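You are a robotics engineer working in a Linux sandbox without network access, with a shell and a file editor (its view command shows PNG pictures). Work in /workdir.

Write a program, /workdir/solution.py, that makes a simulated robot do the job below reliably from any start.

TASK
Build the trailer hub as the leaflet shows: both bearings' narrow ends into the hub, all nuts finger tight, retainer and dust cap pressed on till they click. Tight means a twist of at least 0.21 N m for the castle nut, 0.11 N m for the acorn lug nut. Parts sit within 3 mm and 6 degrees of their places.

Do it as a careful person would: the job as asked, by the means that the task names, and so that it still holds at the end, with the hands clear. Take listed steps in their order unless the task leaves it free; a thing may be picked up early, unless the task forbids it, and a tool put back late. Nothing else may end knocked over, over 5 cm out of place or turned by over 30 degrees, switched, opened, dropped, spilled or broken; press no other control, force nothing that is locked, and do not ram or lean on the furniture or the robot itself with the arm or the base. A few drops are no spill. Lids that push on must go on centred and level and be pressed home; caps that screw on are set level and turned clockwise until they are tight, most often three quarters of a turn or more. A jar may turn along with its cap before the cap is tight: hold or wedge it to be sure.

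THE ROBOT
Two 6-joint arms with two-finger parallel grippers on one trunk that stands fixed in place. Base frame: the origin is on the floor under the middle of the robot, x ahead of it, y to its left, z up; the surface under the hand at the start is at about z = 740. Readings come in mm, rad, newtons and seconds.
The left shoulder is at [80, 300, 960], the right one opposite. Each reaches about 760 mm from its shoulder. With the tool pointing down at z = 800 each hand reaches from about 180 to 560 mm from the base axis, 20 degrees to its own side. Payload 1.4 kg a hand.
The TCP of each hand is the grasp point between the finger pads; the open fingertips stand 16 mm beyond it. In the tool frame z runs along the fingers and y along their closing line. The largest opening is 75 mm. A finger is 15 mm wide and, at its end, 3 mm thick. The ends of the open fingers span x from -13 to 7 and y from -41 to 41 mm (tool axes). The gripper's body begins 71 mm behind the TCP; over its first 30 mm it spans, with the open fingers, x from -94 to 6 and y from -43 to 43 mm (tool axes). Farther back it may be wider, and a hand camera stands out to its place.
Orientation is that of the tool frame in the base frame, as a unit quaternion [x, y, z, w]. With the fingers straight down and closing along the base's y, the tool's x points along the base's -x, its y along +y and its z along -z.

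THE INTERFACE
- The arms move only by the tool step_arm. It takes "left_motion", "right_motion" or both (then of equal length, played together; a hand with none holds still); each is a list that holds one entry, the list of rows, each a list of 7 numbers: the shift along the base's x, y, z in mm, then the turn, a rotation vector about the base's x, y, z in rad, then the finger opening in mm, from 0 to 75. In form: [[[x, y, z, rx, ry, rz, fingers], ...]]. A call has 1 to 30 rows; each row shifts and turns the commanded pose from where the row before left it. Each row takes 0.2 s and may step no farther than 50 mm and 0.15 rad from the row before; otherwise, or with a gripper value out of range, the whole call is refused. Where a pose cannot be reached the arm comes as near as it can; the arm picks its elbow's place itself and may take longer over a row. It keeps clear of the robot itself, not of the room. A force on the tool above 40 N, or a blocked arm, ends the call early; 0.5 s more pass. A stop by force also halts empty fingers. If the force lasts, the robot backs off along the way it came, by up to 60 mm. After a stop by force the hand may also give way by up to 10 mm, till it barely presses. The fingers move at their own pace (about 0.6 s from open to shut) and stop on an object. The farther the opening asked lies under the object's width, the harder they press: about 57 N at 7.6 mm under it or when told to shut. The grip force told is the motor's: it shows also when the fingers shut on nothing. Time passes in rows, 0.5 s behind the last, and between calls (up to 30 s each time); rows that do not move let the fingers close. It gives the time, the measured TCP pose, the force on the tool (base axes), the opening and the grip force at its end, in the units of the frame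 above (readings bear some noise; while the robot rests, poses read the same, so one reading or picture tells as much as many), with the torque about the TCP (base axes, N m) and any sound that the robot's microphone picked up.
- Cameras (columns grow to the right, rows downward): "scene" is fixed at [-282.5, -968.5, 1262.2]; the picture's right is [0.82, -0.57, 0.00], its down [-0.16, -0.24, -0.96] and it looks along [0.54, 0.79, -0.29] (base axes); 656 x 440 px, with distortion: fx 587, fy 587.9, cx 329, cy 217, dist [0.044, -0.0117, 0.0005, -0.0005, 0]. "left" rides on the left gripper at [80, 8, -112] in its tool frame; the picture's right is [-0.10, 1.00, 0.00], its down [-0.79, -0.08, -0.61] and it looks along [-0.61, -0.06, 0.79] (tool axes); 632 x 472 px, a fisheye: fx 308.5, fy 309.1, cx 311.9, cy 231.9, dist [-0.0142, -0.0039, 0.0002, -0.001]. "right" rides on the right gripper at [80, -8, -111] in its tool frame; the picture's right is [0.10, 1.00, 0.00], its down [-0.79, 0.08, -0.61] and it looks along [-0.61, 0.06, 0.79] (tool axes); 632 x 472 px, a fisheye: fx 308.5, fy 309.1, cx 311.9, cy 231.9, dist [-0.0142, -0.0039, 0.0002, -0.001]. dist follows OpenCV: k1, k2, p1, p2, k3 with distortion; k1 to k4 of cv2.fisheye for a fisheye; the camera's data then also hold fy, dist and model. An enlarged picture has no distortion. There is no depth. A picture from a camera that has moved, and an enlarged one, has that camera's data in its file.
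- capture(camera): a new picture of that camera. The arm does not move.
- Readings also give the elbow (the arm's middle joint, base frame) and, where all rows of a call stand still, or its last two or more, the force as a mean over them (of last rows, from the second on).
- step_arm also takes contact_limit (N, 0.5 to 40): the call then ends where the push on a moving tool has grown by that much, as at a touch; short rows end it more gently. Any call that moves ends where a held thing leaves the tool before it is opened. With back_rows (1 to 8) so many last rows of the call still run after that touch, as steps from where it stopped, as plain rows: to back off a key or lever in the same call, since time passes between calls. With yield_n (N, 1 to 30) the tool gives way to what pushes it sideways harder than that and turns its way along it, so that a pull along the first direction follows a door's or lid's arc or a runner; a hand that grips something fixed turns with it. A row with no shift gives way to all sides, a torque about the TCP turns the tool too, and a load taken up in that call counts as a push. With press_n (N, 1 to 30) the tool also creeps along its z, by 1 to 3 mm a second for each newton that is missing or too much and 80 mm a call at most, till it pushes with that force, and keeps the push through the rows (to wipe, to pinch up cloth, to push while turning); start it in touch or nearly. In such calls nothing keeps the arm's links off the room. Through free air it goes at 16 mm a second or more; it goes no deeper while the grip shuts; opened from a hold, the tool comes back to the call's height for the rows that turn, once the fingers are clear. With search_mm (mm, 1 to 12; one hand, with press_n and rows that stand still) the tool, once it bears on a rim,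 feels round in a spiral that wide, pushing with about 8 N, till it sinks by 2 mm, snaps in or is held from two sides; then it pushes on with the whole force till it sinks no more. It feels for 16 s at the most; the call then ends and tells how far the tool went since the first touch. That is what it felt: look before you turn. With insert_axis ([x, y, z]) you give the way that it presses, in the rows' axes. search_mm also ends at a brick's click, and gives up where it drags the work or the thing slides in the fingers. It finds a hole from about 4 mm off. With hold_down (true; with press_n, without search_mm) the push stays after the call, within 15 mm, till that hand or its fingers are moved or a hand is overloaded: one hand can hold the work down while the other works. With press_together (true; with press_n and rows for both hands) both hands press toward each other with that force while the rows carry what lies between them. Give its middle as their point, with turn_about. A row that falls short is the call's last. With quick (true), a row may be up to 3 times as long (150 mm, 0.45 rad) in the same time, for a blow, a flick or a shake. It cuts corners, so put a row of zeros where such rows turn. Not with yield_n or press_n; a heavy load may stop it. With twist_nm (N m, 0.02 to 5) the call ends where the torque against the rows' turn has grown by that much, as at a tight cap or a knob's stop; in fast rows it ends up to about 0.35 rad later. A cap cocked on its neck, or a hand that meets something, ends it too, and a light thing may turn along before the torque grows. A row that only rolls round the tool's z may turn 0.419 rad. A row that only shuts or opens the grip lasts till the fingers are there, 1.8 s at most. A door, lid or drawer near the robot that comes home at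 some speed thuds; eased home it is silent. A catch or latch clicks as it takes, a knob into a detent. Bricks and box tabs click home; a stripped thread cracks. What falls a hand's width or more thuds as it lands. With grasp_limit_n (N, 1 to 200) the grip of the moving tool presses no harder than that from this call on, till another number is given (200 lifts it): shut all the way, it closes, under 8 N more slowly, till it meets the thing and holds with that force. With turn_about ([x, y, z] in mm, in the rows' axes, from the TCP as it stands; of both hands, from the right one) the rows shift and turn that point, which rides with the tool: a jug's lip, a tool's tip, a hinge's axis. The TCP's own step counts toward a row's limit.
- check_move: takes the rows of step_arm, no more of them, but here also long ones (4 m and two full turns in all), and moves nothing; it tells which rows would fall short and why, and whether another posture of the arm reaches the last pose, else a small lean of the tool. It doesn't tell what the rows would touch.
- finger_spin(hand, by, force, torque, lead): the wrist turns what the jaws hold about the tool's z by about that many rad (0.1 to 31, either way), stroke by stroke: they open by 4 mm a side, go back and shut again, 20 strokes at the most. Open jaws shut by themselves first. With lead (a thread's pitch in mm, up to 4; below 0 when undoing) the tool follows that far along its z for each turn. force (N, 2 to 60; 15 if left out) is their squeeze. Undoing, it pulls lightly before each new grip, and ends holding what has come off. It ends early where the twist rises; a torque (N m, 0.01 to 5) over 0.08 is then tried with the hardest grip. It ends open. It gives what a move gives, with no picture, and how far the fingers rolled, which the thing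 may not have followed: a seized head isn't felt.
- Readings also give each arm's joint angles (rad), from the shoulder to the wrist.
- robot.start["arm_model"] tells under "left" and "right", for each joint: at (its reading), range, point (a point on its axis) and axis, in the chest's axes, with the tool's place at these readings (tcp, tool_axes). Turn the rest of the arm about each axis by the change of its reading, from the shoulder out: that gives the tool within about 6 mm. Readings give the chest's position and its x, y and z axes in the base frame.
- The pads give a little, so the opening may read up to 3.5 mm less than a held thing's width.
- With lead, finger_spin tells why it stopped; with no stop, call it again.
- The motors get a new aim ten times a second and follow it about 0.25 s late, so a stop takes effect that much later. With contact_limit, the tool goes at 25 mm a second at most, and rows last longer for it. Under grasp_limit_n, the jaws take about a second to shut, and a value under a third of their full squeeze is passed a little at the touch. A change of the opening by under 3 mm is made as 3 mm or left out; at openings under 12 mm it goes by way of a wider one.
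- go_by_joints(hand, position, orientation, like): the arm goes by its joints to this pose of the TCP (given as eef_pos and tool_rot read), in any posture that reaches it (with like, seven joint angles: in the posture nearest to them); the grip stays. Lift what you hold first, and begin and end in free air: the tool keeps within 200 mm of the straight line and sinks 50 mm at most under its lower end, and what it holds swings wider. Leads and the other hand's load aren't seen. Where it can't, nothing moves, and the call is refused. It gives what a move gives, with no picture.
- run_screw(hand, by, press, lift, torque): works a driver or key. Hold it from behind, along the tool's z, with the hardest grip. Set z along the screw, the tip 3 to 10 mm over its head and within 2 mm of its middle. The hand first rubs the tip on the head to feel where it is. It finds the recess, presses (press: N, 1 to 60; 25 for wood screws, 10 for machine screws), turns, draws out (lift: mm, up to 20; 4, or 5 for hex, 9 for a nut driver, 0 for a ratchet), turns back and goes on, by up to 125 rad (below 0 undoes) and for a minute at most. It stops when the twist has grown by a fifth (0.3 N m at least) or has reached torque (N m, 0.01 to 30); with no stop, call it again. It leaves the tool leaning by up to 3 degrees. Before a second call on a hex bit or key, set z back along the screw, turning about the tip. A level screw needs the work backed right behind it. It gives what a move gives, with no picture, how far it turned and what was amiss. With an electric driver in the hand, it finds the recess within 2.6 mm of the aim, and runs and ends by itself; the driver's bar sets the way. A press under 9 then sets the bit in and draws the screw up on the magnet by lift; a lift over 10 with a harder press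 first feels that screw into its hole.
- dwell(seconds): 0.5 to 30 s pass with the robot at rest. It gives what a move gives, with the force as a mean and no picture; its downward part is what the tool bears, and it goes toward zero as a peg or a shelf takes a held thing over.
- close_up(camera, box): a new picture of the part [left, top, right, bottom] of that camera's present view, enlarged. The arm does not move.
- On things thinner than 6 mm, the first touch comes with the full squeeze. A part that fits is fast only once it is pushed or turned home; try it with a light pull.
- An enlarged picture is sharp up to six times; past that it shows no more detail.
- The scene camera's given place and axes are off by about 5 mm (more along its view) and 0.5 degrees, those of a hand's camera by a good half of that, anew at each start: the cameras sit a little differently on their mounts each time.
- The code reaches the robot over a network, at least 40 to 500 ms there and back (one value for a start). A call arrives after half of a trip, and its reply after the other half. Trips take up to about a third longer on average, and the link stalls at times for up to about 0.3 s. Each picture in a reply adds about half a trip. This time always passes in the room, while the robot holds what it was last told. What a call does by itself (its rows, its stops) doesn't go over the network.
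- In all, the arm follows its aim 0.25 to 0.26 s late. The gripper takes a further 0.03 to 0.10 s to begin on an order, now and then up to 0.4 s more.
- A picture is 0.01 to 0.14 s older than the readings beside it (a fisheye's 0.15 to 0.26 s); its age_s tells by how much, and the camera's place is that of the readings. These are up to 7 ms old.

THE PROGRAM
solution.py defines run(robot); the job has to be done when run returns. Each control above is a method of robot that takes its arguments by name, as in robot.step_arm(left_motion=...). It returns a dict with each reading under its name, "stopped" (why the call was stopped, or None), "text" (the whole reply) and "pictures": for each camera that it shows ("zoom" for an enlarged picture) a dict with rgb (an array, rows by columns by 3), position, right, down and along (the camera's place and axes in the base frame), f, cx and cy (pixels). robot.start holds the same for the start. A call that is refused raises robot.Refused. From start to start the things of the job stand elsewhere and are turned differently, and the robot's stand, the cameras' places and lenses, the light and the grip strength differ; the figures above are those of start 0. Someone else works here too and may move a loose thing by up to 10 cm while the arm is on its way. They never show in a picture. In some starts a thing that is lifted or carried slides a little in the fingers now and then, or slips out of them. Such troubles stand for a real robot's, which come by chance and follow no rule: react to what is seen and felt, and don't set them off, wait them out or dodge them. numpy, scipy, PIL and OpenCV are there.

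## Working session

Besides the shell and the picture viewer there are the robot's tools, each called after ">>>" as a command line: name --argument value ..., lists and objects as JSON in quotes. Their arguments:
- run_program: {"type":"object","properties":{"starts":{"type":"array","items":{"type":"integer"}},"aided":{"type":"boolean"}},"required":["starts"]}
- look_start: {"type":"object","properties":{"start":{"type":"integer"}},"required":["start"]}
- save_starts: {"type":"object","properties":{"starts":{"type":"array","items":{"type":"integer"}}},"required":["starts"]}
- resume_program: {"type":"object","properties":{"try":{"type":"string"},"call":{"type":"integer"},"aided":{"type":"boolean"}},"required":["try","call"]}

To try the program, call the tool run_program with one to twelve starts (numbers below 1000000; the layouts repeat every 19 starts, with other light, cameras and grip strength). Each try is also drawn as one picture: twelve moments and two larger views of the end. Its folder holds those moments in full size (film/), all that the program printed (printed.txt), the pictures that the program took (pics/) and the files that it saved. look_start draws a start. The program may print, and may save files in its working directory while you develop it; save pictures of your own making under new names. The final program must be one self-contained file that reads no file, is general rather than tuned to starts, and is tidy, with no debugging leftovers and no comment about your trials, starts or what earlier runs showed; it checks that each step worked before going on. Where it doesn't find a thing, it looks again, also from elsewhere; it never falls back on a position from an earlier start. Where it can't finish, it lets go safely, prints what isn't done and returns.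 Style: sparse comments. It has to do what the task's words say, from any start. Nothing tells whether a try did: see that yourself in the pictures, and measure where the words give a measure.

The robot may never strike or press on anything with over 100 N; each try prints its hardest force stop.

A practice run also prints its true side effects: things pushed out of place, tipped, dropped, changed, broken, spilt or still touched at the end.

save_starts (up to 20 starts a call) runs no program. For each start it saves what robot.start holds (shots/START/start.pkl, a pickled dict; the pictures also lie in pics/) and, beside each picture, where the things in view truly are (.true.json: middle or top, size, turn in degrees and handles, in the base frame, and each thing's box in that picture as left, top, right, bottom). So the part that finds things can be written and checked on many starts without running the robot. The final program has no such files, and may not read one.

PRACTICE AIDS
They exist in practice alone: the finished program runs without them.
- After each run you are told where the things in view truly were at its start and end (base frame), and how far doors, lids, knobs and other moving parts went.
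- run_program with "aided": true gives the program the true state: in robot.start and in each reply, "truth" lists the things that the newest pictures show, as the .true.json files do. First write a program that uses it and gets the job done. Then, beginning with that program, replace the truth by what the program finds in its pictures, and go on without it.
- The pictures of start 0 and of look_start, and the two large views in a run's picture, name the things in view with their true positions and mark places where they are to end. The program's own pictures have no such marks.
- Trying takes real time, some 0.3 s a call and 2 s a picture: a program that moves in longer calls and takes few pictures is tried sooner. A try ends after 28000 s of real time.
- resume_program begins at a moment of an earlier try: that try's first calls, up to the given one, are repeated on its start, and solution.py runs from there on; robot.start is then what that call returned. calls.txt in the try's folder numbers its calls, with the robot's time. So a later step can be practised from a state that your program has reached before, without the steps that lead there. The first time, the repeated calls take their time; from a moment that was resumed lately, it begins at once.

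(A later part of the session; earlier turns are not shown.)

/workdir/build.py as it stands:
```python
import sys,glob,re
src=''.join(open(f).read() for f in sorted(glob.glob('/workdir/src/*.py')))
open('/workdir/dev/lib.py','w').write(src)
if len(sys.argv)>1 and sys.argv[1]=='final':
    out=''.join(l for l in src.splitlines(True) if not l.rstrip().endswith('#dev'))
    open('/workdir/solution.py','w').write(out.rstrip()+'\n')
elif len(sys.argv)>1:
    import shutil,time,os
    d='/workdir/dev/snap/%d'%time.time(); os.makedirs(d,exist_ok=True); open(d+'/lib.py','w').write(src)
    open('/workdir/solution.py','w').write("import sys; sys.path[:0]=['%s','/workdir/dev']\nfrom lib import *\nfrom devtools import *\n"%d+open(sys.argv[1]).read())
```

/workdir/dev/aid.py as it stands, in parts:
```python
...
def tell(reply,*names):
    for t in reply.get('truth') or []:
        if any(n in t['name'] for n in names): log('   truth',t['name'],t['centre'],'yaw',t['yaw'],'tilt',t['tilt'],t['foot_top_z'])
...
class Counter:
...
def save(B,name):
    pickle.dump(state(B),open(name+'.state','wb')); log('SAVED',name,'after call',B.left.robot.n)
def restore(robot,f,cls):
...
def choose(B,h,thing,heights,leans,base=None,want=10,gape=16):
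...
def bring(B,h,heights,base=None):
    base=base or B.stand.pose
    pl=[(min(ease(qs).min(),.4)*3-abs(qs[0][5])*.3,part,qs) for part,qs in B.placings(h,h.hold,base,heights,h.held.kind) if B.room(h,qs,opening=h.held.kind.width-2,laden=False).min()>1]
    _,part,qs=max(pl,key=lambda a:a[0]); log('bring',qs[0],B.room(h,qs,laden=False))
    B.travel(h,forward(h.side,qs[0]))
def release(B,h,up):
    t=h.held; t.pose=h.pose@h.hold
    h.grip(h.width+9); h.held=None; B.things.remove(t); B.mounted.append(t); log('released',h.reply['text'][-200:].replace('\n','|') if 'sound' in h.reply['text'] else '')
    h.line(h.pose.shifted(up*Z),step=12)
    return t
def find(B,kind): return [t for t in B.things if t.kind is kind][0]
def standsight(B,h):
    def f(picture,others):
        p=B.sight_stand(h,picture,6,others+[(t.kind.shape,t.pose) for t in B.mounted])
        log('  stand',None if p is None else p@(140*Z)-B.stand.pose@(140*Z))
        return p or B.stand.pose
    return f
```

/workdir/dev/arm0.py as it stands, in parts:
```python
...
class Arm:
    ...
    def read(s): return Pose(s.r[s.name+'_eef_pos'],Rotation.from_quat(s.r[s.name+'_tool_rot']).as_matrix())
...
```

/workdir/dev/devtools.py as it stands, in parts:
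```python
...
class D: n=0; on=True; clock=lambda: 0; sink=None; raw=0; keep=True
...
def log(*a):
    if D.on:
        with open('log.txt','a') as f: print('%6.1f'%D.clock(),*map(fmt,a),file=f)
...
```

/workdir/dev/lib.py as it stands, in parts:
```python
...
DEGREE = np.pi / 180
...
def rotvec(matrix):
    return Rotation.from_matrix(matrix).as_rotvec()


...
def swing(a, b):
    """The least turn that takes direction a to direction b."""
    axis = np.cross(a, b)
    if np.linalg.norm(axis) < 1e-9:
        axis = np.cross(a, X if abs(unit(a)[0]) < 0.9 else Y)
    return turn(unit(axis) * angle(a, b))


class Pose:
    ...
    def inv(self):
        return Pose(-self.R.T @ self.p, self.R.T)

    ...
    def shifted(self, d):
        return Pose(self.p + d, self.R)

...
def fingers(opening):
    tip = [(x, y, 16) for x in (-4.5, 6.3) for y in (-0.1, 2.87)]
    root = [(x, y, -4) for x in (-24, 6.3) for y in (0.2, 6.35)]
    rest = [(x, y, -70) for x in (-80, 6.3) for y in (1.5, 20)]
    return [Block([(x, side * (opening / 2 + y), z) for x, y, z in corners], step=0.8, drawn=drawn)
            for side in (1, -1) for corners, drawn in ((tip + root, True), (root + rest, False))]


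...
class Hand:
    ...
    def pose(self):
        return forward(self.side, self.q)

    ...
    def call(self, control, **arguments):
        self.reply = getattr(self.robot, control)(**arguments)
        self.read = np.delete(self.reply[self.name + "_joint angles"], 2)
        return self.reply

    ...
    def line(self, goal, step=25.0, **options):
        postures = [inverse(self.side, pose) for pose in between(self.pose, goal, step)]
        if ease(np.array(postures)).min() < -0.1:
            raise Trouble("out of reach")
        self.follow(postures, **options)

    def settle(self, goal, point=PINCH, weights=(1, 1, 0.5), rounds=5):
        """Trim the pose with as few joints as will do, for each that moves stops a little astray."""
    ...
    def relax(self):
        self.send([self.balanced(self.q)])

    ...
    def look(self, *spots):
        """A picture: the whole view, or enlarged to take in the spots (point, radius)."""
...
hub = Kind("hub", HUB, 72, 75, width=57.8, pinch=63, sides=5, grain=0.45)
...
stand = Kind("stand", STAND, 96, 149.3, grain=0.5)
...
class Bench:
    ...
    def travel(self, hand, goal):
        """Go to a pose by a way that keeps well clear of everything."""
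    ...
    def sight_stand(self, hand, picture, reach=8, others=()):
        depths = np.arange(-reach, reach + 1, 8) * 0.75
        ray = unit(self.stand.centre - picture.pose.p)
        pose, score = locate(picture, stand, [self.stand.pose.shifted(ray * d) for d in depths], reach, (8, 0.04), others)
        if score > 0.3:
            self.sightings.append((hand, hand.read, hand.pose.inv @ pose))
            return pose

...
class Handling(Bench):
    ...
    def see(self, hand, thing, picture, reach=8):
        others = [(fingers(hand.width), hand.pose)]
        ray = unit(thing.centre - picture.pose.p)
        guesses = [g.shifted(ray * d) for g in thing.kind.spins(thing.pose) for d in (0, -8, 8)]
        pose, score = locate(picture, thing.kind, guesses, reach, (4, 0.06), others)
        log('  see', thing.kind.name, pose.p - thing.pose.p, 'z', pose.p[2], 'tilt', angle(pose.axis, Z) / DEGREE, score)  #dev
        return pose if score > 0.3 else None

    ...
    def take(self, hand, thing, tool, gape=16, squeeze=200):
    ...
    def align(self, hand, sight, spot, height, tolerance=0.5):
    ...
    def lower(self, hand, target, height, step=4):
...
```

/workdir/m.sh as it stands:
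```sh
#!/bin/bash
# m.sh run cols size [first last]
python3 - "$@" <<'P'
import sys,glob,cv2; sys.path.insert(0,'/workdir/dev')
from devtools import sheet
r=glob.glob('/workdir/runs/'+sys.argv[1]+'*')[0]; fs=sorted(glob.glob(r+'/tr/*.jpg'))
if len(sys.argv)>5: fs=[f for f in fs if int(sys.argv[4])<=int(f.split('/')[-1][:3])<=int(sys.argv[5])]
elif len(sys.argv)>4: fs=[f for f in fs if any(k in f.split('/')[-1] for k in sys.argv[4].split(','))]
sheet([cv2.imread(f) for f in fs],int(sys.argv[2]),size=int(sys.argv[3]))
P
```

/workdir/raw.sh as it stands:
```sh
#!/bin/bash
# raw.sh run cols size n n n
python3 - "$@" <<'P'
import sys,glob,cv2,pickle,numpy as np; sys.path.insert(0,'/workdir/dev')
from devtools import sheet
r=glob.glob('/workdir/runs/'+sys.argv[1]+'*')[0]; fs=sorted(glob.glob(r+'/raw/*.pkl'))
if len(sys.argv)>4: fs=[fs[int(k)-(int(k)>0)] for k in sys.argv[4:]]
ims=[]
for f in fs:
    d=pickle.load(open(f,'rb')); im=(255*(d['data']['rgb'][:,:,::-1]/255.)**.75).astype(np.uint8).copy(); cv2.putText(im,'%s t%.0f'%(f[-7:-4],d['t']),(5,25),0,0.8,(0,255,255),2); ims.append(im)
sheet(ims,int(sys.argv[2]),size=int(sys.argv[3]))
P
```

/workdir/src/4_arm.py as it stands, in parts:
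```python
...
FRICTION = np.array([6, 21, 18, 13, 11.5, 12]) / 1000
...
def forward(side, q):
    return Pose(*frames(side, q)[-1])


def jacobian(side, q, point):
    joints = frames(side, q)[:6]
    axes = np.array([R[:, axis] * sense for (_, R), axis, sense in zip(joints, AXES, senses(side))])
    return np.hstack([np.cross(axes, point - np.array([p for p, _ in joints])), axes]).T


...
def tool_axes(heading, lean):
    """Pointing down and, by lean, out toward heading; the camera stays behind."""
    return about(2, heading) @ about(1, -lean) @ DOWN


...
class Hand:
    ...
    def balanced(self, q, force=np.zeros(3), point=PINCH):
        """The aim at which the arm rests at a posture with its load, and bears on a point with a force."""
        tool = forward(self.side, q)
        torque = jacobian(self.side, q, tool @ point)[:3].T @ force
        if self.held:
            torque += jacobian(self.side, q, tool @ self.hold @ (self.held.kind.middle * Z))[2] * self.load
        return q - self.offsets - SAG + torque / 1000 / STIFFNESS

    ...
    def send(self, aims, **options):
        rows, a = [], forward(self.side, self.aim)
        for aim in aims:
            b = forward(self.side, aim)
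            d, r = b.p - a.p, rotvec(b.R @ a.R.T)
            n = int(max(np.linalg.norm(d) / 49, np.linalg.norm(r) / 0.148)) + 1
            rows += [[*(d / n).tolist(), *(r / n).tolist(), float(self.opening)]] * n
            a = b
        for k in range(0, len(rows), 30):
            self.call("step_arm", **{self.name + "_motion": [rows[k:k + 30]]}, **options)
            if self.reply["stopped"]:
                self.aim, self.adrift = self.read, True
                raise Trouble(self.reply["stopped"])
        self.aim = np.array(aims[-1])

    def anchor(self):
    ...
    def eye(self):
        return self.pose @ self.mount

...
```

```bash
cd /workdir && cut -c1-180 runs/023_start2/log.txt | grep -v 'settle\|tilt 180'; ./raw.sh 023 2 600 -1 -2
```

```text
  78.1 choose grease seal (np.float64(-14.999999999999998), array([ 2.67, 12.76, 23.91, 36.09], dtype=float32), array([-0.33,  0.55,  2.21,  0.65,  1.59, -0.07]))
  78.1   travel left [247.68 370.99 805.14] attempts 0 n 18
  81.0   see grease seal [ 4.4  -1.07  0.13] z 740.33 tilt 1.10 0.84
  82.9   see grease seal [ 1.1  -1.32 -0.57] z 739.76 tilt 0.98 0.77
  88.7   gripped grease seal w 34.20 1.80 miss [-0.12 -0.39  0.01] moved [-0.32 -0.55 -0.47]
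  90.5   lifted w 34.20 [ 0.2 -0.9 -1.6]
  90.5 bring [-0.09  0.32  1.75  1.1   1.32  1.46] [18.42  4.45 -2.13]
  90.5   travel left [402.23 245.81 922.22] attempts 2 n 33
  95.1    truth hub grease seal [399.0, 251.0, 907.0] yaw -12.00 tilt 1 [901.0, 912.0]
  95.1   stand [ 0.19 -0.25 -2.54]
  97.7   lower to 120 at [ -0.72  -0.16 118.6 ] F [0.  0.2 0.9] w 47.00 None []
  99.5   lower to 80 at [-1.19 -0.29 79.02] F [ 0.5 -0.1  0.7] w 47.70 None []
  99.5    truth hub grease seal [396.0, 251.0, 822.0] yaw -14.00 tilt 5 [814.0, 830.0]
  99.5   feel grease seal [-0.76 -0.35 -0.61] [ 2.24 -3.8   0.57] 0.59 w 47.70
  99.5   stand [ 1.73  0.17 -2.41]
  99.5   align [-3.99  1.01  8.01] 4.88
 106.8   feel grease seal [ 0.06 -0.03 -0.26] [ 0.3  -0.2   0.09] 0.55 w 47.70
 106.8   stand [ 0.87  1.05 -1.79]
 106.8   align [-2.36  0.12 -0.3 ] 0.47
 112.8    truth hub grease seal [397.0, 250.0, 813.0] yaw -14.00 tilt 1 [808.0, 819.0]
 112.8 grip 53.20
 112.8 SAVED sealabove after call 26
 114.3   lower to 64 at [ 1.23 -1.43 62.67] F [-0.1  0.2 -0.6] w 47.70 None []
 114.3    truth hub grease seal [400.0, 250.0, 806.0] yaw -13.00 tilt 1 [800.0, 812.0]
 116.0   lower to 54 at [ 2.51 -0.07 57.7 ] F [1.6 0.6 4.6] w 47.70 None []
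 116.0    truth hub grease seal [400.0, 250.0, 802.0] yaw -13.00 tilt 1 [796.0, 807.0]
 118.7    truth hub grease seal [400.0, 250.0, 801.0] yaw -13.00 tilt 0 [796.0, 806.0]
 121.7    truth hub grease seal [400.0, 250.0, 801.0] yaw -13.00 tilt 0 [796.0, 806.0]
 121.7 SAVED seal after call 34
 121.7 choose inner bearing (np.float64(0.0), array([11.75, 23.75, 36.75, 40.  ], dtype=float32), array([ 0.89,  1.  ,  1.19,  0.95,  1.57, -0.12]))
 121.7   travel left [337.53 -32.85 813.05] attempts 4 n 43
 127.5   see inner bearing [ -5.97 -14.28   4.3 ] z 754.05 tilt 0.70 0.68
 129.4   see inner bearing [-1.61 -0.64  0.76] z 754.81 tilt 0.66 0.68
 136.0   gripped inner bearing w 41.30 53.10 miss [0.42 0.6  1.06] moved [-0.   -0.13  0.  ]
 137.9   lifted w 41.30 [-0.5  1.1 -2. ]
 137.9 bring [ 0.17  0.48  1.46  1.2   1.57 -0.02] [19.48  7.47  7.47]
 137.9   travel left [403.24 240.69 921.22] attempts 4 n 35
 142.6   feel inner bearing [-0.57 -0.79  0.  ] [ 0.02 -0.4   0.  ] 0.68 w 41.30
 142.6   stand [ 0.69  1.09 -0.87]
 142.6   align [-1.26 -0.33  5.68] 0.15
 149.9   feel inner bearing [ 0.09  0.01 -0.14] [-0.05  0.02 -0.  ] 0.68 w 41.30
 149.9   stand [ 0.11 -0.98 -0.42]
 149.9   align [-0.62  1.25 -1.32] 0.70
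 152.5   lower to 135 at [  1.11  -1.42 133.55] F [0.3 0.2 0.5] w 41.30 None []
 152.5   feel inner bearing [-0.07  0.03  0.1 ] [-0.17  0.13 -0.  ] 0.58 w 41.30
 152.5   stand [ 2.09 -1.97 -0.05]
 152.5   align [-1.55 -1.01 -0.91] 1.78
 158.0   lower to 124 at [  0.34   0.97 122.61] F [-0.5  0.4 -0.2] w 41.30 None []
 158.0    truth hub grease seal [400.0, 250.0, 801.0] yaw -13.00 tilt 0 [796.0, 806.0]
 158.0    truth tapered hub bearing [400.0, 250.0, 870.0] yaw -91.00 tilt 2 [862.0, 878.0]
 160.1   lower to 74 at [ 2.8   0.07 72.45] F [0.  1.1 1.6] w 41.30 None []
 160.1    truth hub grease seal [400.0, 250.0, 801.0] yaw -13.00 tilt 0 [796.0, 806.0]
 160.1    truth tapered hub bearing [400.0, 250.0, 820.0] yaw -91.00 tilt 2 [812.0, 828.0]
 161.4 released 
 163.9    truth hub grease seal [400.0, 250.0, 801.0] yaw -13.00 tilt 0 [796.0, 806.0]
 163.9    truth tapered hub bearing [400.0, 250.0, 814.0] yaw -90.00 tilt 0 [807.0, 821.0]
 163.9 SAVED inner after call 63
 163.9 choose hub (np.float64(10.0), array([40., 40., 40., 40.], dtype=float32), array([-0.54,  0.59,  1.73,  0.65,  1.58,  0.04]))
 163.9   travel left [391.22 497.5  858.51] attempts 2 n 39
 169.4   see hub [ 8.77 -2.1   1.28] z 740.78 tilt 0.82 0.88
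 171.6   see hub [ 0.79 -1.1  -0.29] z 740.49 tilt 1.03 0.82
 178.6   gripped hub w 57.90 52.30 miss [2.46 0.59 1.04] moved [ 0.46 -0.81  0.67]
 180.7   lifted w 57.90 [-0.6  0.6 -8.9]
 180.7 [ 0.   -0.07 -0.04  0.01 -0.   -0.  ]
 180.7   feel hub [-0.6  -1.29  0.14] [-0.07 -0.15  0.01] 0.77 w 57.90
 180.7 SAVED hub after call 74
 180.7 bring [ 0.17  0.29  1.47  1.2   1.56 -0.02] [40.   21.63 16.35]
 180.7   travel left [402.53 241.56 979.63] attempts 4 n 28
 187.9    truth alloy wheel hub [399.0, 249.0, 942.0] yaw 112.00 tilt 0 [904.0, 979.0]
```

View /tmp/m.png

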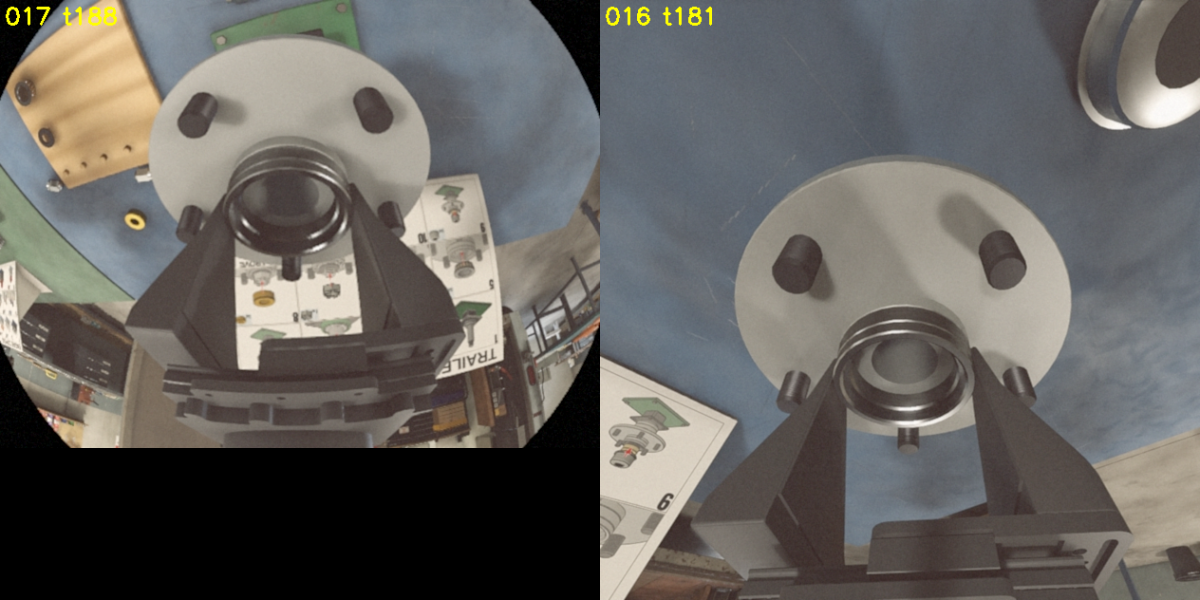

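```bash
cd /workdir && cat > dev/x6.py <<'E'
from aid import *
def run(robot):
    robot=Counter(robot); B=restore(robot,'/workdir/runs/023_start2/hub.state',Handling); h=B.left
    spot=(B.stand.pose@(110*Z),110); sight=standsight(B,h)
    bring(B,h,[165,100,57]); T=B.stand.pose
    goal=Pose(T@(120*Z),swing((h.pose@h.hold).axis,Z)@(h.pose@h.hold).R)@h.hold.inv
    h.line(goal,step=10,rest=2); h.settle(goal,h.hold.p)
    for z,s in ((95,6),(75,6),(64,4),(52,4)): B.lower(h,T,z,s); tell(h.reply,'wheel hub')
    h.load=0; h.relax(); t=release(B,h,70); p=h.look(spot); tell(vars(h),'wheel hub','seal'); t.pose=B.see(h,t,p); log(T.inv@t.pose.p)
    save(B,'hubon')
    t=find(B,outer); B.take(h,t,choose(B,h,t,[162,118],[0,10,20,30],want=10))
    bring(B,h,[162,125]); T=B.align(h,sight,spot,154,1)
    for z,s in ((135,5),(124,4),(114,4)): B.lower(h,T,z,s); tell(h.reply,'bearing')
    h.look((T@(135*Z),55)); h.relax()
    release(B,h,50); h.look((T@(135*Z),55)); tell(vars(h),'bearing','wheel hub')
    save(B,'outeron')
    t=find(B,washer); B.take(h,t,choose(B,h,t,[162,133],[0,10,20,30],want=10))
    bring(B,h,[162,140]); T=B.align(h,sight,spot,153,.7)
    for z,s in ((143,4),(136,4)): B.lower(h,T,z,s); tell(h.reply,'washer')
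    h.look((T@(135*Z),55)); h.relax()
    release(B,h,50); h.look((T@(135*Z),55)); tell(vars(h),'washer')
    save(B,'washeron')
    t=find(B,castle); B.take(h,t,choose(B,h,t,[162,135],[0,10,20,30],want=0))
    bring(B,h,[162,140]); T=B.align(h,sight,spot,152,.7)
    save(B,'castleabove')
    for z,s in ((144,3),): B.lower(h,T,z,s); tell(h.reply,'castle')
    h.look((T@(145*Z),45))
    h.call('finger_spin',hand='left',by=12,force=15,torque=0.3,lead=1.5); log(h.reply['text']); tell(h.reply,'castle')
    h.look((T@(145*Z),45))
E
python3 build.py dev/x6.py
```

```text
(no output)
```

>>> resume_program --try "023_start2" --call 109 --aided true

```text
start 2: the program crashed; ended at 225 s after 26 calls; force stops 0; side effects: wj bearing is still touched; picture: runs/024_start2/film.png
truly, at the start (base frame, mm): hub grease seal middle [244.0, 370.0, 745.0], turned -85.0 degrees; tapered hub bearing middle [337.0, -32.0, 757.0], turned -138.0 degrees; alloy wheel hub middle [392.0, 498.0, 777.0], turned 173.0 degrees; tapered hub bearing middle [266.0, -113.0, 757.0], turned -94.0 degrees; spindle washer middle [350.0, -130.0, 759.0], turned -94.0 degrees; castle nut middle [294.0, 305.0, 748.0], turned 57.0 degrees; nut retainer middle [568.0, -88.0, 747.0], turned 147.0 degrees; hub dust cap middle [252.0, 497.0, 758.0], turned 118.0 degrees; acorn lug nut middle [307.0, 225.0, 750.0], turned 170.0 degrees; acorn lug nut middle [437.0, -206.0, 750.0], turned 149.0 degrees; acorn lug nut middle [486.0, -3.0, 750.0], turned -9.0 degrees; acorn lug nut middle [235.0, 125.0, 750.0], turned -42.0 degrees; acorn lug nut middle [533.0, 172.0, 750.0], turned 120.0 degrees; hub parts board middle [347.0, -44.0, 749.0], turned -94.0 degrees; leaflet middle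 [707.0, 279.0, 873.0], turned -93.0 degrees
truly, at the end (base frame, mm): hub grease seal middle [400.0, 250.0, 801.0], turned -13.0 degrees; alloy wheel hub middle [399.0, 251.0, 834.0], turned 113.0 degrees; tapered hub bearing middle [264.0, -114.0, 792.0], turned -95.0 degrees; spindle washer middle [350.0, -129.0, 759.0], turned -94.0 degrees; castle nut middle [294.0, 305.0, 748.0], turned 57.0 degrees; nut retainer middle [568.0, -88.0, 747.0], turned 147.0 degrees; hub dust cap middle [252.0, 497.0, 758.0], turned 118.0 degrees; acorn lug nut middle [307.0, 225.0, 750.0], turned 170.0 degrees; acorn lug nut middle [437.0, -206.0, 750.0], turned 149.0 degrees; acorn lug nut middle [486.0, -3.0, 750.0], turned -9.0 degrees; acorn lug nut middle [235.0, 125.0, 750.0], turned -42.0 degrees; acorn lug nut middle [533.0, 172.0, 750.0], turned 120.0 degrees; hub parts board middle [347.0, -44.0, 749.0], turned -94.0 degrees
Traceback (most recent call last):
  File "solution.py", line 15, in run
    bring(B,h,[162,125]); T=B.align(h,sight,spot,154,1)
    ~~~~~^^^^^^^^^^^^^^^
  File "/workdir/dev/aid.py", line 57, in bring
    _,part,qs=max(pl,key=lambda a:a[0]); log('bring',qs[0],B.room(h,qs,laden=False))
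              ~~~^^^^^^^^^^^^^^^^^^^^^^
ValueError: max() iterable argument is empty
```

```bash
cd /workdir && cut -c1-180 runs/024_start2/log.txt | grep -v 'settle\|^right_\|^chest\|814.0\|266.0'; ./raw.sh 024 5 360
```

```text
 180.9 bring [ 0.17  0.29  1.47  1.2   1.56 -0.02] [40.   21.63 16.35]
 180.9   travel left [402.53 241.56 979.63] attempts 2 n 29
 198.2   lower to 95 at [ 1.34 -0.45 94.84] F [-0.6  0.3 -6.8] w 57.90 None []
 198.2    truth alloy wheel hub [399.0, 250.0, 868.0] yaw 113.00 tilt 0 [830.0, 906.0]
 200.1   lower to 75 at [-0.2  -0.22 75.04] F [ 1.2  0.9 -7.3] w 57.90 None []
 200.1    truth alloy wheel hub [397.0, 250.0, 849.0] yaw 113.00 tilt 0 [811.0, 887.0]
 201.8   lower to 64 at [ 0.61  0.14 69.21] F [ 0.2 -0.2 -0.5] w 57.90 None []
 201.8    truth alloy wheel hub [398.0, 251.0, 843.0] yaw 113.00 tilt 0 [806.0, 881.0]
 203.9   lower to 52 at [ 2.02  0.18 59.54] F [ 0.5 -0.7  1.6] w 57.90 None []
 203.9    truth alloy wheel hub [399.0, 251.0, 834.0] yaw 113.00 tilt 0 [797.0, 872.0]
 206.7 released 
 208.8    truth hub grease seal [400.0, 250.0, 801.0] yaw -13.00 tilt 0 [796.0, 806.0]
 208.8    truth alloy wheel hub [399.0, 251.0, 834.0] yaw 113.00 tilt 0 [797.0, 872.0]
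 208.8   see hub [-3.41 -0.03 -1.89] z 798.16 tilt 0.16 0.80
 208.8 [-1.81 -0.56 58.3 ]
 208.8 SAVED hubon after call 16
 208.8 choose outer bearing (np.float64(10.0), array([16.85, 28.85, 40.  , 40.  ], dtype=float32), array([1.1 , 0.93, 1.3 , 0.75, 1.6 , 0.16]))
 208.8   travel left [ 265.46 -112.25  818.76] attempts 2 n 40
 214.7   see outer bearing [ -7.96 -14.61   7.01] z 756.76 tilt 1.20 0.75
 216.5   see outer bearing [-1.23 -0.47  1.06] z 757.81 tilt 1.46 0.80
 223.4   gripped outer bearing w 40.60 52.90 miss [0.12 0.55 1.27] moved [-0.4   0.1  -0.16]
 225.2   lifted w 40.60 [-0.1  0.5 -2. ]
```

```bash
cd /workdir && python3 - <<'E'
s=open('dev/x6.py').read()
a=s.index("    bring(B,h,[165"); b=s.index("    t=find(B,outer)")
s=s[:a]+s[b:]
s=s.replace("023_start2/hub.state","024_start2/hubon.state").replace("[162,125]","[162,130]").replace("((135,5),(124,4),(114,4))","((135,5),(127,4))").replace("[162,140]","[162,142]")
open('dev/x6.py','w').write(s)
E
python3 build.py dev/x6.py
```

```text
(no output)
```

>>> resume_program --try "024_start2" --call 125 --aided true

```text
start 2: the program crashed; ended at 225 s after 10 calls; force stops 0; side effects: none; picture: runs/025_start2/film.png
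truly, at the start (base frame, mm): hub grease seal middle [244.0, 370.0, 745.0], turned -85.0 degrees; tapered hub bearing middle [337.0, -32.0, 757.0], turned -138.0 degrees; alloy wheel hub middle [392.0, 498.0, 777.0], turned 173.0 degrees; tapered hub bearing middle [266.0, -113.0, 757.0], turned -94.0 degrees; spindle washer middle [350.0, -130.0, 759.0], turned -94.0 degrees; castle nut middle [294.0, 305.0, 748.0], turned 57.0 degrees; nut retainer middle [568.0, -88.0, 747.0], turned 147.0 degrees; hub dust cap middle [252.0, 497.0, 758.0], turned 118.0 degrees; acorn lug nut middle [307.0, 225.0, 750.0], turned 170.0 degrees; acorn lug nut middle [437.0, -206.0, 750.0], turned 149.0 degrees; acorn lug nut middle [486.0, -3.0, 750.0], turned -9.0 degrees; acorn lug nut middle [235.0, 125.0, 750.0], turned -42.0 degrees; acorn lug nut middle [533.0, 172.0, 750.0], turned 120.0 degrees; hub parts board middle [347.0, -44.0, 749.0], turned -94.0 degrees; leaflet middle [707.0, 279.0, 873.0], turned -93.0 degrees
truly, at the end (base frame, mm): alloy wheel hub middle [399.0, 250.0, 834.0], turned 111.0 degrees; tapered hub bearing middle [268.0, -115.0, 757.0], turned -98.0 degrees; spindle washer middle [350.0, -129.0, 759.0], turned -94.0 degrees; castle nut middle [294.0, 305.0, 748.0], turned 57.0 degrees; nut retainer middle [568.0, -88.0, 747.0], turned 147.0 degrees; hub dust cap middle [252.0, 497.0, 758.0], turned 118.0 degrees; acorn lug nut middle [307.0, 225.0, 750.0], turned 170.0 degrees; acorn lug nut middle [437.0, -206.0, 750.0], turned 149.0 degrees; acorn lug nut middle [486.0, -3.0, 750.0], turned -9.0 degrees; acorn lug nut middle [235.0, 125.0, 750.0], turned -42.0 degrees; acorn lug nut middle [533.0, 172.0, 750.0], turned 120.0 degrees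; hub parts board middle [347.0, -44.0, 749.0], turned -94.0 degrees
Traceback (most recent call last):
  File "solution.py", line 8, in run
    t=find(B,outer); B.take(h,t,choose(B,h,t,[162,118],[0,10,20,30],want=10))
                     ~~~~~~^^^^^^^^^^^^^^^^^^^^^^^^^^^^^^^^^^^^^^^^^^^^^^^^^^
  File "/workdir/dev/snap/1798446113/lib.py", line 922, in take
    hand.line(hand.pose.shifted(40 * Z), step=12, rest=2)
    ~~~~~~~~~^^^^^^^^^^^^^^^^^^^^^^^^^^^^^^^^^^^^^^^^^^^^
  File "/workdir/dev/snap/1798446113/lib.py", line 559, in line
    self.follow(postures, **options)
    ~~~~~~~~~~~^^^^^^^^^^^^^^^^^^^^^
  File "/workdir/dev/snap/1798446113/lib.py", line 553, in follow
    self.send(aims + aims[-1:] * rest, **options)
    ~~~~~~~~~^^^^^^^^^^^^^^^^^^^^^^^^^^^^^^^^^^^^
  File "/workdir/dev/snap/1798446113/lib.py", line 535, in send
    raise Trouble(self.reply["stopped"])
lib.Trouble: stopped in row 6 (left hand): the held thing left the tool; the commanded pose is now the measured one
```

```bash
cd /workdir && cut -c1-180 runs/025_start2/log.txt | grep -v 'settle\|^right_\|^chest\|814.0\|266.0'; ./raw.sh 025 5 360
```

```text
 209.0 choose outer bearing (np.float64(10.0), array([16.85, 28.85, 40.  , 40.  ], dtype=float32), array([1.1 , 0.93, 1.3 , 0.75, 1.6 , 0.16]))
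 209.0   travel left [ 265.46 -112.25  818.76] attempts 0 n 38
 214.2   see outer bearing [ -6.39 -14.07   7.09] z 756.84 tilt 1.51 0.74
 216.1   see outer bearing [-2.84 -1.8   0.6 ] z 757.44 tilt 1.64 0.76
 222.9   gripped outer bearing w 41.00 52.80 miss [-0.63 -0.26  0.3 ] moved [-1.37  0.57  0.22]
```

```bash
cd /workdir && python3 - <<'E'
s=open('src/7_skills.py').read()
s=s.replace("""        hand.line(hand.pose.shifted(40 * Z), step=12, rest=2)""","""        hand.look((thing.centre, kind.span + 15))  #dev
        hand.line(hand.pose.shifted(40 * Z), step=12, rest=2)""")
open('src/7_skills.py','w').write(s)
E
python3 build.py dev/x6.py
```

```text
(no output)
```

>>> resume_program --try "024_start2" --call 125 --aided true

```text
start 2: the program crashed; ended at 261 s after 37 calls; force stops 0; side effects: wj spindle washer is still touched; picture: runs/026_start2/film.png
truly, at the start (base frame, mm): hub grease seal middle [244.0, 370.0, 745.0], turned -85.0 degrees; tapered hub bearing middle [337.0, -32.0, 757.0], turned -138.0 degrees; alloy wheel hub middle [392.0, 498.0, 777.0], turned 173.0 degrees; tapered hub bearing middle [266.0, -113.0, 757.0], turned -94.0 degrees; spindle washer middle [350.0, -130.0, 759.0], turned -94.0 degrees; castle nut middle [294.0, 305.0, 748.0], turned 57.0 degrees; nut retainer middle [568.0, -88.0, 747.0], turned 147.0 degrees; hub dust cap middle [252.0, 497.0, 758.0], turned 118.0 degrees; acorn lug nut middle [307.0, 225.0, 750.0], turned 170.0 degrees; acorn lug nut middle [437.0, -206.0, 750.0], turned 149.0 degrees; acorn lug nut middle [486.0, -3.0, 750.0], turned -9.0 degrees; acorn lug nut middle [235.0, 125.0, 750.0], turned -42.0 degrees; acorn lug nut middle [533.0, 172.0, 750.0], turned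 120.0 degrees; hub parts board middle [347.0, -44.0, 749.0], turned -94.0 degrees; leaflet middle [707.0, 279.0, 873.0], turned -93.0 degrees
truly, at the end (base frame, mm): alloy wheel hub middle [399.0, 250.0, 834.0], turned 111.0 degrees; tapered hub bearing middle [398.0, 250.0, 872.0], turned -55.0 degrees; spindle washer middle [349.0, -130.0, 760.0], turned -95.0 degrees; castle nut middle [294.0, 305.0, 748.0], turned 57.0 degrees; nut retainer middle [568.0, -88.0, 747.0], turned 147.0 degrees; hub dust cap middle [252.0, 497.0, 758.0], turned 118.0 degrees; acorn lug nut middle [307.0, 225.0, 750.0], turned 170.0 degrees; acorn lug nut middle [437.0, -206.0, 750.0], turned 149.0 degrees; acorn lug nut middle [486.0, -3.0, 750.0], turned -9.0 degrees; acorn lug nut middle [235.0, 125.0, 750.0], turned -42.0 degrees; acorn lug nut middle [533.0, 172.0, 750.0], turned 120.0 degrees; hub parts board middle [347.0, -44.0, 749.0], turned -94.0 degrees
Traceback (most recent call last):
  File "solution.py", line 14, in run
    t=find(B,washer); B.take(h,t,choose(B,h,t,[162,133],[0,10,20,30],want=10))
                      ~~~~~~^^^^^^^^^^^^^^^^^^^^^^^^^^^^^^^^^^^^^^^^^^^^^^^^^^
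  File "/workdir/dev/snap/1798446409/lib.py", line 923, in take
    hand.line(hand.pose.shifted(40 * Z), step=12, rest=2)
    ~~~~~~~~~^^^^^^^^^^^^^^^^^^^^^^^^^^^^^^^^^^^^^^^^^^^^
  File "/workdir/dev/snap/1798446409/lib.py", line 558, in line
    raise Trouble("out of reach")
lib.Trouble: out of reach
```

```bash
cd /workdir && cut -c1-180 runs/026_start2/log.txt | grep -v 'settle\|^right_\|^chest\|814.0\|266.0'; ./raw.sh 026 5 360
```

```text
 209.0 choose outer bearing (np.float64(10.0), array([16.85, 28.85, 40.  , 40.  ], dtype=float32), array([1.1 , 0.93, 1.3 , 0.75, 1.6 , 0.16]))
 209.0   travel left [ 265.46 -112.25  818.76] attempts 0 n 38
 214.2   see outer bearing [ -7.06 -13.98   7.44] z 757.19 tilt 1.28 0.75
 216.1   see outer bearing [-2.11 -1.13  0.44] z 757.63 tilt 1.37 0.77
 222.7   gripped outer bearing w 41.00 52.80 miss [-0.23 -0.07  0.7 ] moved [0.73 0.13 0.34]
 224.9   lifted w 41.00 [-0.2  0.4 -1.5]
 224.9 bring [ 0.17  0.31  1.67  1.    1.57 -0.02] [23.49  3.98]
 224.9   travel left [400.13 242.26 926.06] attempts 2 n 39
 230.0   feel outer bearing [ 0.89  0.19 -1.05] [ 0.15  0.33 -0.03] 0.64 w 41.00
 230.0   stand [0.64 0.19 0.88]
 230.0   align [-2.05 -0.77  6.32] 1.11
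 231.9   feel outer bearing [-0.73 -0.09  0.96] [ 0.04 -0.51 -0.01] 0.62 w 41.00
 231.9   stand [-0.28 -0.14  2.52]
 231.9   align [ 0.97 -0.18 -3.26] 0.68
 233.7   feel outer bearing [ 0.21 -0.   -0.36] [ 0.03 -0.08 -0.01] 0.61 w 41.00
 233.7   stand [-1.25 -1.97  2.87]
 233.7   align [-0.4   1.78 -0.74] 0.94
 239.5   lower to 135 at [ -2.34   0.71 143.65] F [ 0.1  0.1 10.2] w 41.00 None []
 239.5    truth tapered hub bearing [393.0, 249.0, 894.0] yaw -53.00 tilt 178 [886.0, 902.0]
 241.6   lower to 127 at [  0.8    0.22 127.75] F [ 1.  -0.6  0.1] w 40.60 None []
 241.6    truth tapered hub bearing [397.0, 250.0, 878.0] yaw -54.00 tilt 173 [867.0, 889.0]
 244.2 released 
 246.2    truth alloy wheel hub [399.0, 250.0, 834.0] yaw 111.00 tilt 0 [797.0, 872.0]
 246.2    truth tapered hub bearing [398.0, 250.0, 872.0] yaw -55.00 tilt 165 [857.0, 887.0]
 246.2 SAVED outeron after call 27
 246.2 choose washer (np.float64(10.0), array([14.6, 26.6, 39.6, 40. ], dtype=float32), array([0.98, 1.23, 0.7 , 1.03, 1.58, 0.03]))
 246.2   travel left [ 349.46 -129.25  816.51] attempts 0 n 42
 252.0   see washer [ -8.34 -13.93   9.83] z 767.33 tilt 1.04 0.86
 253.9   see washer [-2.24  1.22 -0.76] z 766.57 tilt 1.47 0.86
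 260.7   gripped washer w 34.90 53.30 miss [-1.84 -0.38 -0.78] moved [ 0.31  0.02 -0.06]
```

```bash
cd /workdir && ./m.sh 026 4 400 1 10
```

```text
(no output)
```

View /tmp/m.png

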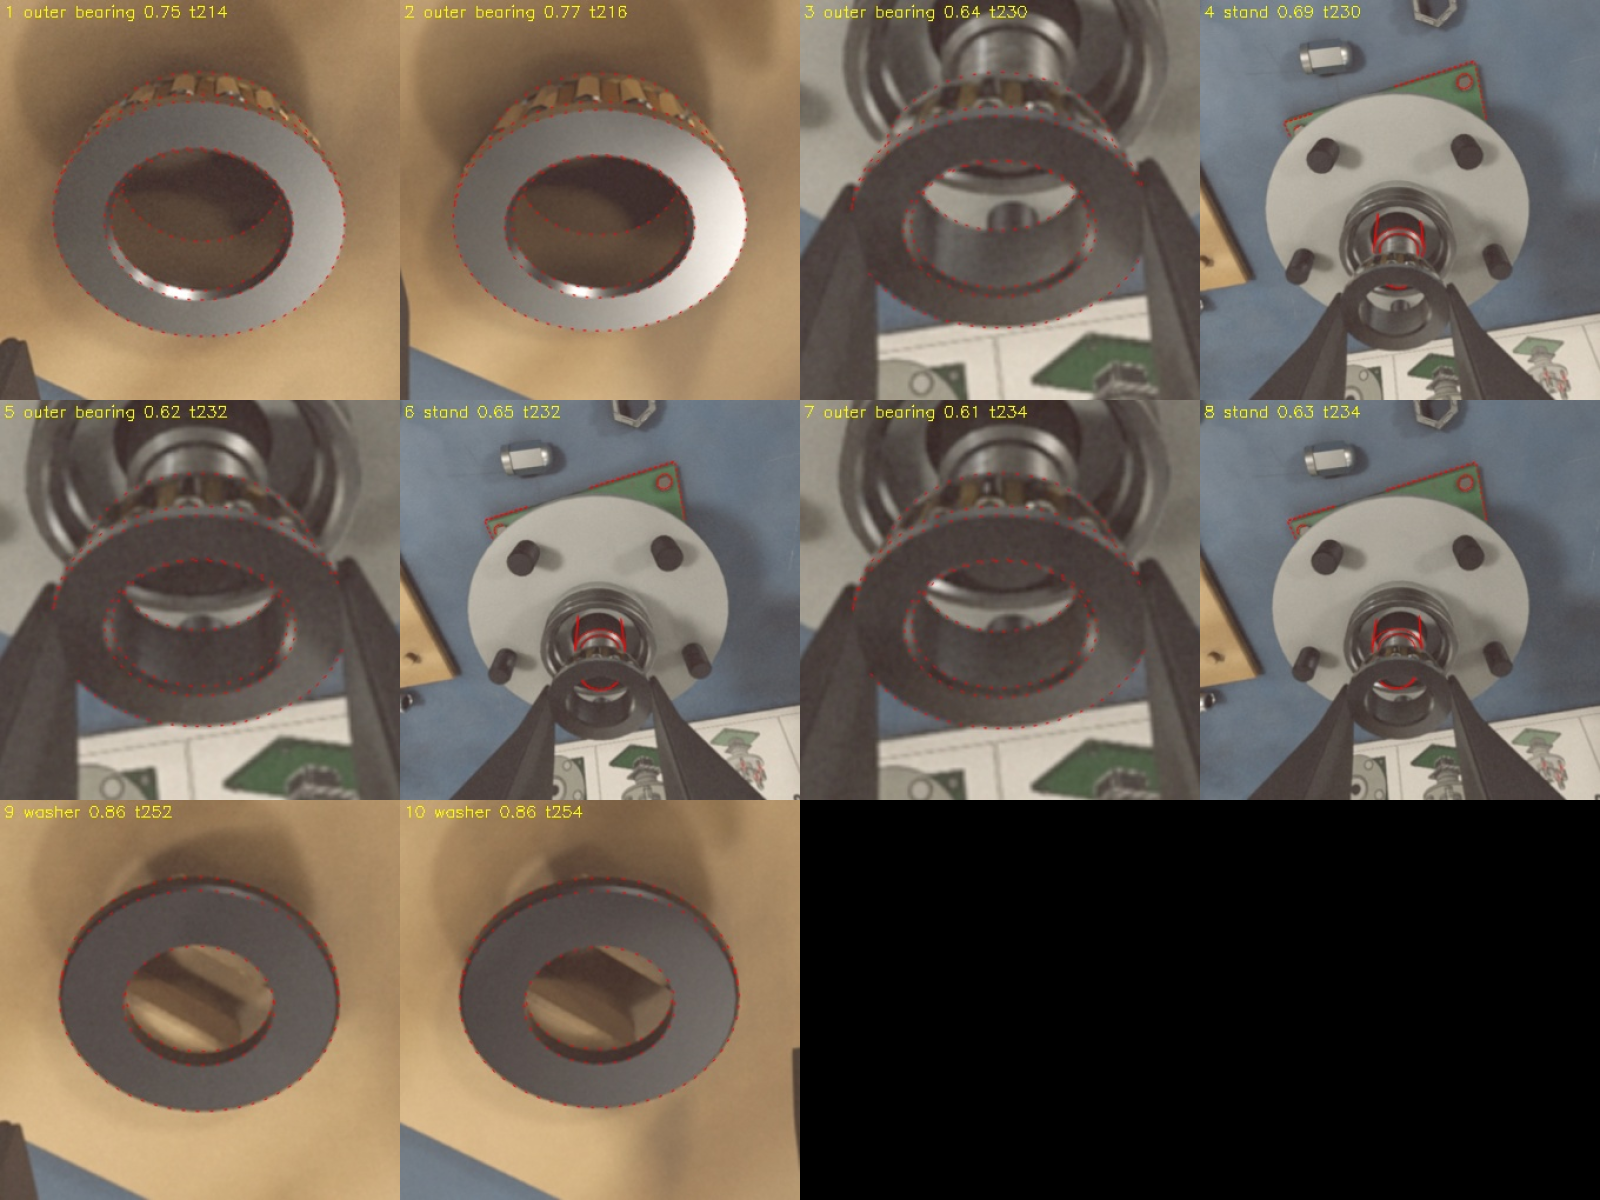

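```bash
cd /workdir && python3 - <<'E'
s=open('src/4_arm.py').read()
s=s.replace("""        self.aim = np.array(aims[-1])
""","""        import devtools; devtools.moved(self, before, aims)  #dev
        self.aim = np.array(aims[-1])
""").replace("""        rows, a = [], forward(self.side, self.aim)
""","""        rows, a = [], forward(self.side, self.aim)
        before = self.read  #dev
""")
open('src/4_arm.py','w').write(s)
open('dev/devtools.py','a').write('''def moved(h,before,aims):
    if D.on:
        with open('moves.pkl','ab') as f: pickle.dump(dict(side=h.side,t=h.reply['time_s'],before=before,aim0=h.aim,aims=np.array(aims),read=h.read,held=h.held and h.held.kind.name,adrift=h.adrift,force=h.force),f)
''')
E
cat > dev/x7.py <<'E'
from aid import *
def run(robot):
    robot=Counter(robot); B=restore(robot,'/workdir/runs/011_start2/calibrated.state',Handling); h=B.left
    h.opening=60
    g=Pose(B.stand.pose@(185*Z),tool_axes(-.15,10*DEGREE)); B.travel(h,g); h.settle(g)
    q0=h.q; out=[]
    for j in range(6):
        for s in (1,-1,1,-1):
            e=np.eye(6)[j]*s
            base=h.balanced(h.q); 
            q=h.q.copy(); q[j]=q0[j]
            h.send([h.balanced(q)-e*(0.02+FRICTION[j])]*2)
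            h.send([h.balanced(q)+e*FRICTION[j]]*3)
            p=B.sight_stand(h,h.look((B.stand.pose@(70*Z),120)),5,[(fingers(h.width),h.pose)])
            true=B.stand.pose@p.inv@h.pose
            d=np.r_[true.p-h.pose.p,rotvec(true.R@h.pose.R.T)]
            log(j,s,(h.q-q0)*1e3,d[:3],d[3:]*1e3,np.linalg.solve(jacobian(1,h.q,h.pose.p),d)*1e3)
E
python3 build.py dev/x7.py
```

```text
(no output)
```

>>> resume_program --try "011_start2" --call 35 --aided false

```text
start 2: the program ran to its end; ended at 152 s after 76 calls; force stops 0; side effects: none; picture: runs/027_start2/film.png
truly, at the start (base frame, mm): hub grease seal middle [244.0, 370.0, 745.0], turned -85.0 degrees; tapered hub bearing middle [337.0, -32.0, 757.0], turned -138.0 degrees; alloy wheel hub middle [392.0, 498.0, 777.0], turned 173.0 degrees; tapered hub bearing middle [266.0, -113.0, 757.0], turned -94.0 degrees; spindle washer middle [350.0, -130.0, 759.0], turned -94.0 degrees; castle nut middle [294.0, 305.0, 748.0], turned 57.0 degrees; nut retainer middle [568.0, -88.0, 747.0], turned 147.0 degrees; hub dust cap middle [252.0, 497.0, 758.0], turned 118.0 degrees; acorn lug nut middle [307.0, 225.0, 750.0], turned 170.0 degrees; acorn lug nut middle [437.0, -206.0, 750.0], turned 149.0 degrees; acorn lug nut middle [486.0, -3.0, 750.0], turned -9.0 degrees; acorn lug nut middle [235.0, 125.0, 750.0], turned -42.0 degrees; acorn lug nut middle [533.0, 172.0, 750.0], turned 120.0 degrees; hub parts board middle [347.0, -44.0, 749.0], turned -94.0 degrees; leaflet middle [707.0, 279.0, 873.0], turned -93.0 degrees
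truly, at the end (base frame, mm): hub grease seal middle [244.0, 370.0, 745.0], turned -85.0 degrees; tapered hub bearing middle [337.0, -32.0, 757.0], turned -138.0 degrees; alloy wheel hub middle [392.0, 498.0, 777.0], turned 173.0 degrees; tapered hub bearing middle [266.0, -113.0, 757.0], turned -94.0 degrees; spindle washer middle [350.0, -130.0, 759.0], turned -94.0 degrees; castle nut middle [294.0, 305.0, 748.0], turned 57.0 degrees; nut retainer middle [568.0, -88.0, 747.0], turned 147.0 degrees; hub dust cap middle [252.0, 497.0, 758.0], turned 118.0 degrees; acorn lug nut middle [307.0, 225.0, 750.0], turned 170.0 degrees; acorn lug nut middle [437.0, -206.0, 750.0], turned 149.0 degrees; acorn lug nut middle [486.0, -3.0, 750.0], turned -9.0 degrees; acorn lug nut middle [235.0, 125.0, 750.0], turned -42.0 degrees; acorn lug nut middle [533.0, 172.0, 750.0], turned 120.0 degrees; leaflet middle [707.0, 279.0, 873.0], turned -93.0 degrees; hub parts board middle [347.0, -44.0, 749.0], turned -94.0 degrees
```

```bash
cd /workdir && cut -c1-180 runs/027_start2/log.txt | grep -v 'settle'
```

```text
  78.1   travel left [401.98 241.68 924.86] attempts 0 n 14
  86.2 0 1 [ 3.05 -0.51  0.46  1.56 -1.77  0.97] [-0.97  1.02  1.17] [0.73 5.14 2.69] [-2.51 -0.21 -4.35  9.75 -0.14  0.21]
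  89.1 0 -1 [ 1.14  0.17 -0.72  2.37 -2.14  1.16] [-1.18 -0.77  1.1 ] [ 0.61  4.9  -3.43] [ 2.68 -0.03 -4.29  9.25 -0.36 -0.69]
  92.0 0 1 [ 4.23  0.32 -1.1   2.19 -2.15  1.4 ] [-1.03  1.31  1.37] [0.07 4.38 2.02] [-3.47 -1.56 -3.36  9.23 -0.93 -1.31]
  94.8 0 -1 [ 1.5   0.12 -1.33  2.39 -2.18  1.1 ] [-1.16 -0.76  1.15] [ 0.47  5.2  -3.42] [ 2.56  0.28 -4.9   9.82 -0.58 -0.78]
  97.7 1 1 [ 2.37  2.41 -2.03  2.6  -3.18  1.07] [-1.16 -0.32  1.45] [ 1.46  3.32 -2.41] [ 1.93 -1.76 -3.41  8.69  0.77 -0.62]
 100.5 1 -1 [ 3.21 -7.58 -0.89  1.69 -3.09  1.13] [-1.05 -0.03  0.91] [ 2.11  5.69 -1.82] [ 1.18  1.1  -5.06  9.93  0.95 -0.82]
 103.5 1 1 [ 2.87 -3.2  -1.19  1.18 -2.96  1.34] [-1.07 -0.07  1.74] [ 1.33  4.47 -1.65] [ 1.03 -0.73 -5.98 11.33  0.41 -0.7 ]
 106.4 1 -1 [  3.59 -11.22  -0.91   1.46  -3.29   1.32] [-1.01  0.23  0.9 ] [ 2.1   5.96 -1.64] [ 0.42  1.3  -5.32 10.23  0.79 -1.38]
 109.3 2 1 [  4.74 -10.49   7.88   1.8   -3.14   1.27] [-0.98  0.64  1.03] [ 1.01  4.42 -1.55] [-1.09 -0.54 -3.36  8.4  -0.23 -2.64]
 112.1 2 -1 [  3.44 -10.95  -0.08   1.27  -3.27   0.95] [-0.98  0.11  1.1 ] [ 2.01  5.86 -0.64] [ 0.66  1.28 -6.09 10.93  0.94 -0.16]
 115.0 2 1 [ 1.15 -9.98 -0.39  1.98 -3.43  0.53] [-1.22 -0.63  1.25] [ 1.56  4.74 -2.91] [ 2.75 -0.33 -4.56  9.82  0.67 -0.29]
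 117.8 2 -1 [  1.33 -10.56  -8.98   3.08  -2.95   1.02] [-1.14 -0.61  1.18] [ 1.34  4.74 -2.66] [ 2.55  0.   -4.75  9.65  0.47 -0.2 ]
 120.6 3 1 [  2.09  -9.64 -11.03   9.98  -2.53   1.24] [-0.86 -0.37  1.21] [ 0.41  2.71 -3.  ] [ 1.51 -1.1  -3.4   7.22 -0.34 -1.46]
 123.5 3 -1 [  2.34 -10.02 -10.77   4.62  -2.46   1.5 ] [-1.71 -0.1   1.28] [ 1.37  7.65 -2.12] [ 1.18  0.16 -5.36 12.96 -0.16 -0.93]
 126.3 3 1 [  4.16 -10.3  -11.42   0.12  -2.5    1.74] [-0.96  0.41  1.03] [ 1.17  4.19 -1.74] [-0.39 -0.42 -3.62  8.34  0.01 -2.17]
 129.2 3 -1 [  4.35 -10.22 -11.4   -0.63  -2.87   1.86] [-1.43  0.6   1.22] [ 2.1   5.85 -0.28] [-0.44 -0.74 -3.96 10.82  0.88 -0.91]
 132.1 4 1 [  4.54 -10.45 -11.54  -0.45  -1.32   1.37] [-1.03  0.24  1.11] [-0.21  5.08 -0.17] [-0.66 -0.   -4.49  9.46 -1.24 -0.6 ]
 134.9 4 -1 [  5.27 -10.1  -12.44  -0.02  -1.15   1.45] [-0.87  1.16  1.15] [2.67 4.72 0.68] [-1.9   0.07 -4.75  9.77  1.53 -1.53]
 137.8 4 1 [  5.57 -10.59 -12.45  -0.2    0.23   1.47] [-0.99  0.44  1.2 ] [-1.43  5.76  1.  ] [-1.9   0.38 -5.38 10.42 -2.55 -0.41]
 140.6 4 -1 [  4.45 -10.06 -13.38  -0.11  -5.98   0.68] [-1.07  0.87  1.23] [3.55 4.28 0.95] [-0.57 -0.77 -3.94  9.55  2.76 -0.14]
 143.5 5 1 [  5.13 -10.14 -12.95  -0.61  -4.44   4.08] [-0.98  0.82  1.41] [ 1.58  4.81 -1.66] [-1.36 -0.35 -5.26 10.58  0.11 -3.1 ]
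 146.3 5 -1 [  4.6  -10.17 -13.74   0.    -5.06  -1.69] [-0.96  0.5   1.1 ] [2.22 4.76 0.76] [-0.27  0.17 -4.68  9.58  1.41  0.23]
 149.2 5 1 [  4.99 -10.22 -13.51  -0.6   -4.82   4.07] [-1.01  0.71  1.35] [ 2.63  4.94 -1.54] [-0.57 -0.06 -5.4  10.76  1.28 -2.4 ]
 152.0 5 -1 [  4.99 -10.13 -13.85  -0.04  -5.59  -1.12] [-1.09  0.85  1.5 ] [1.19 3.65 1.27] [-1.57 -1.92 -3.52  9.23  0.46 -0.39]
```

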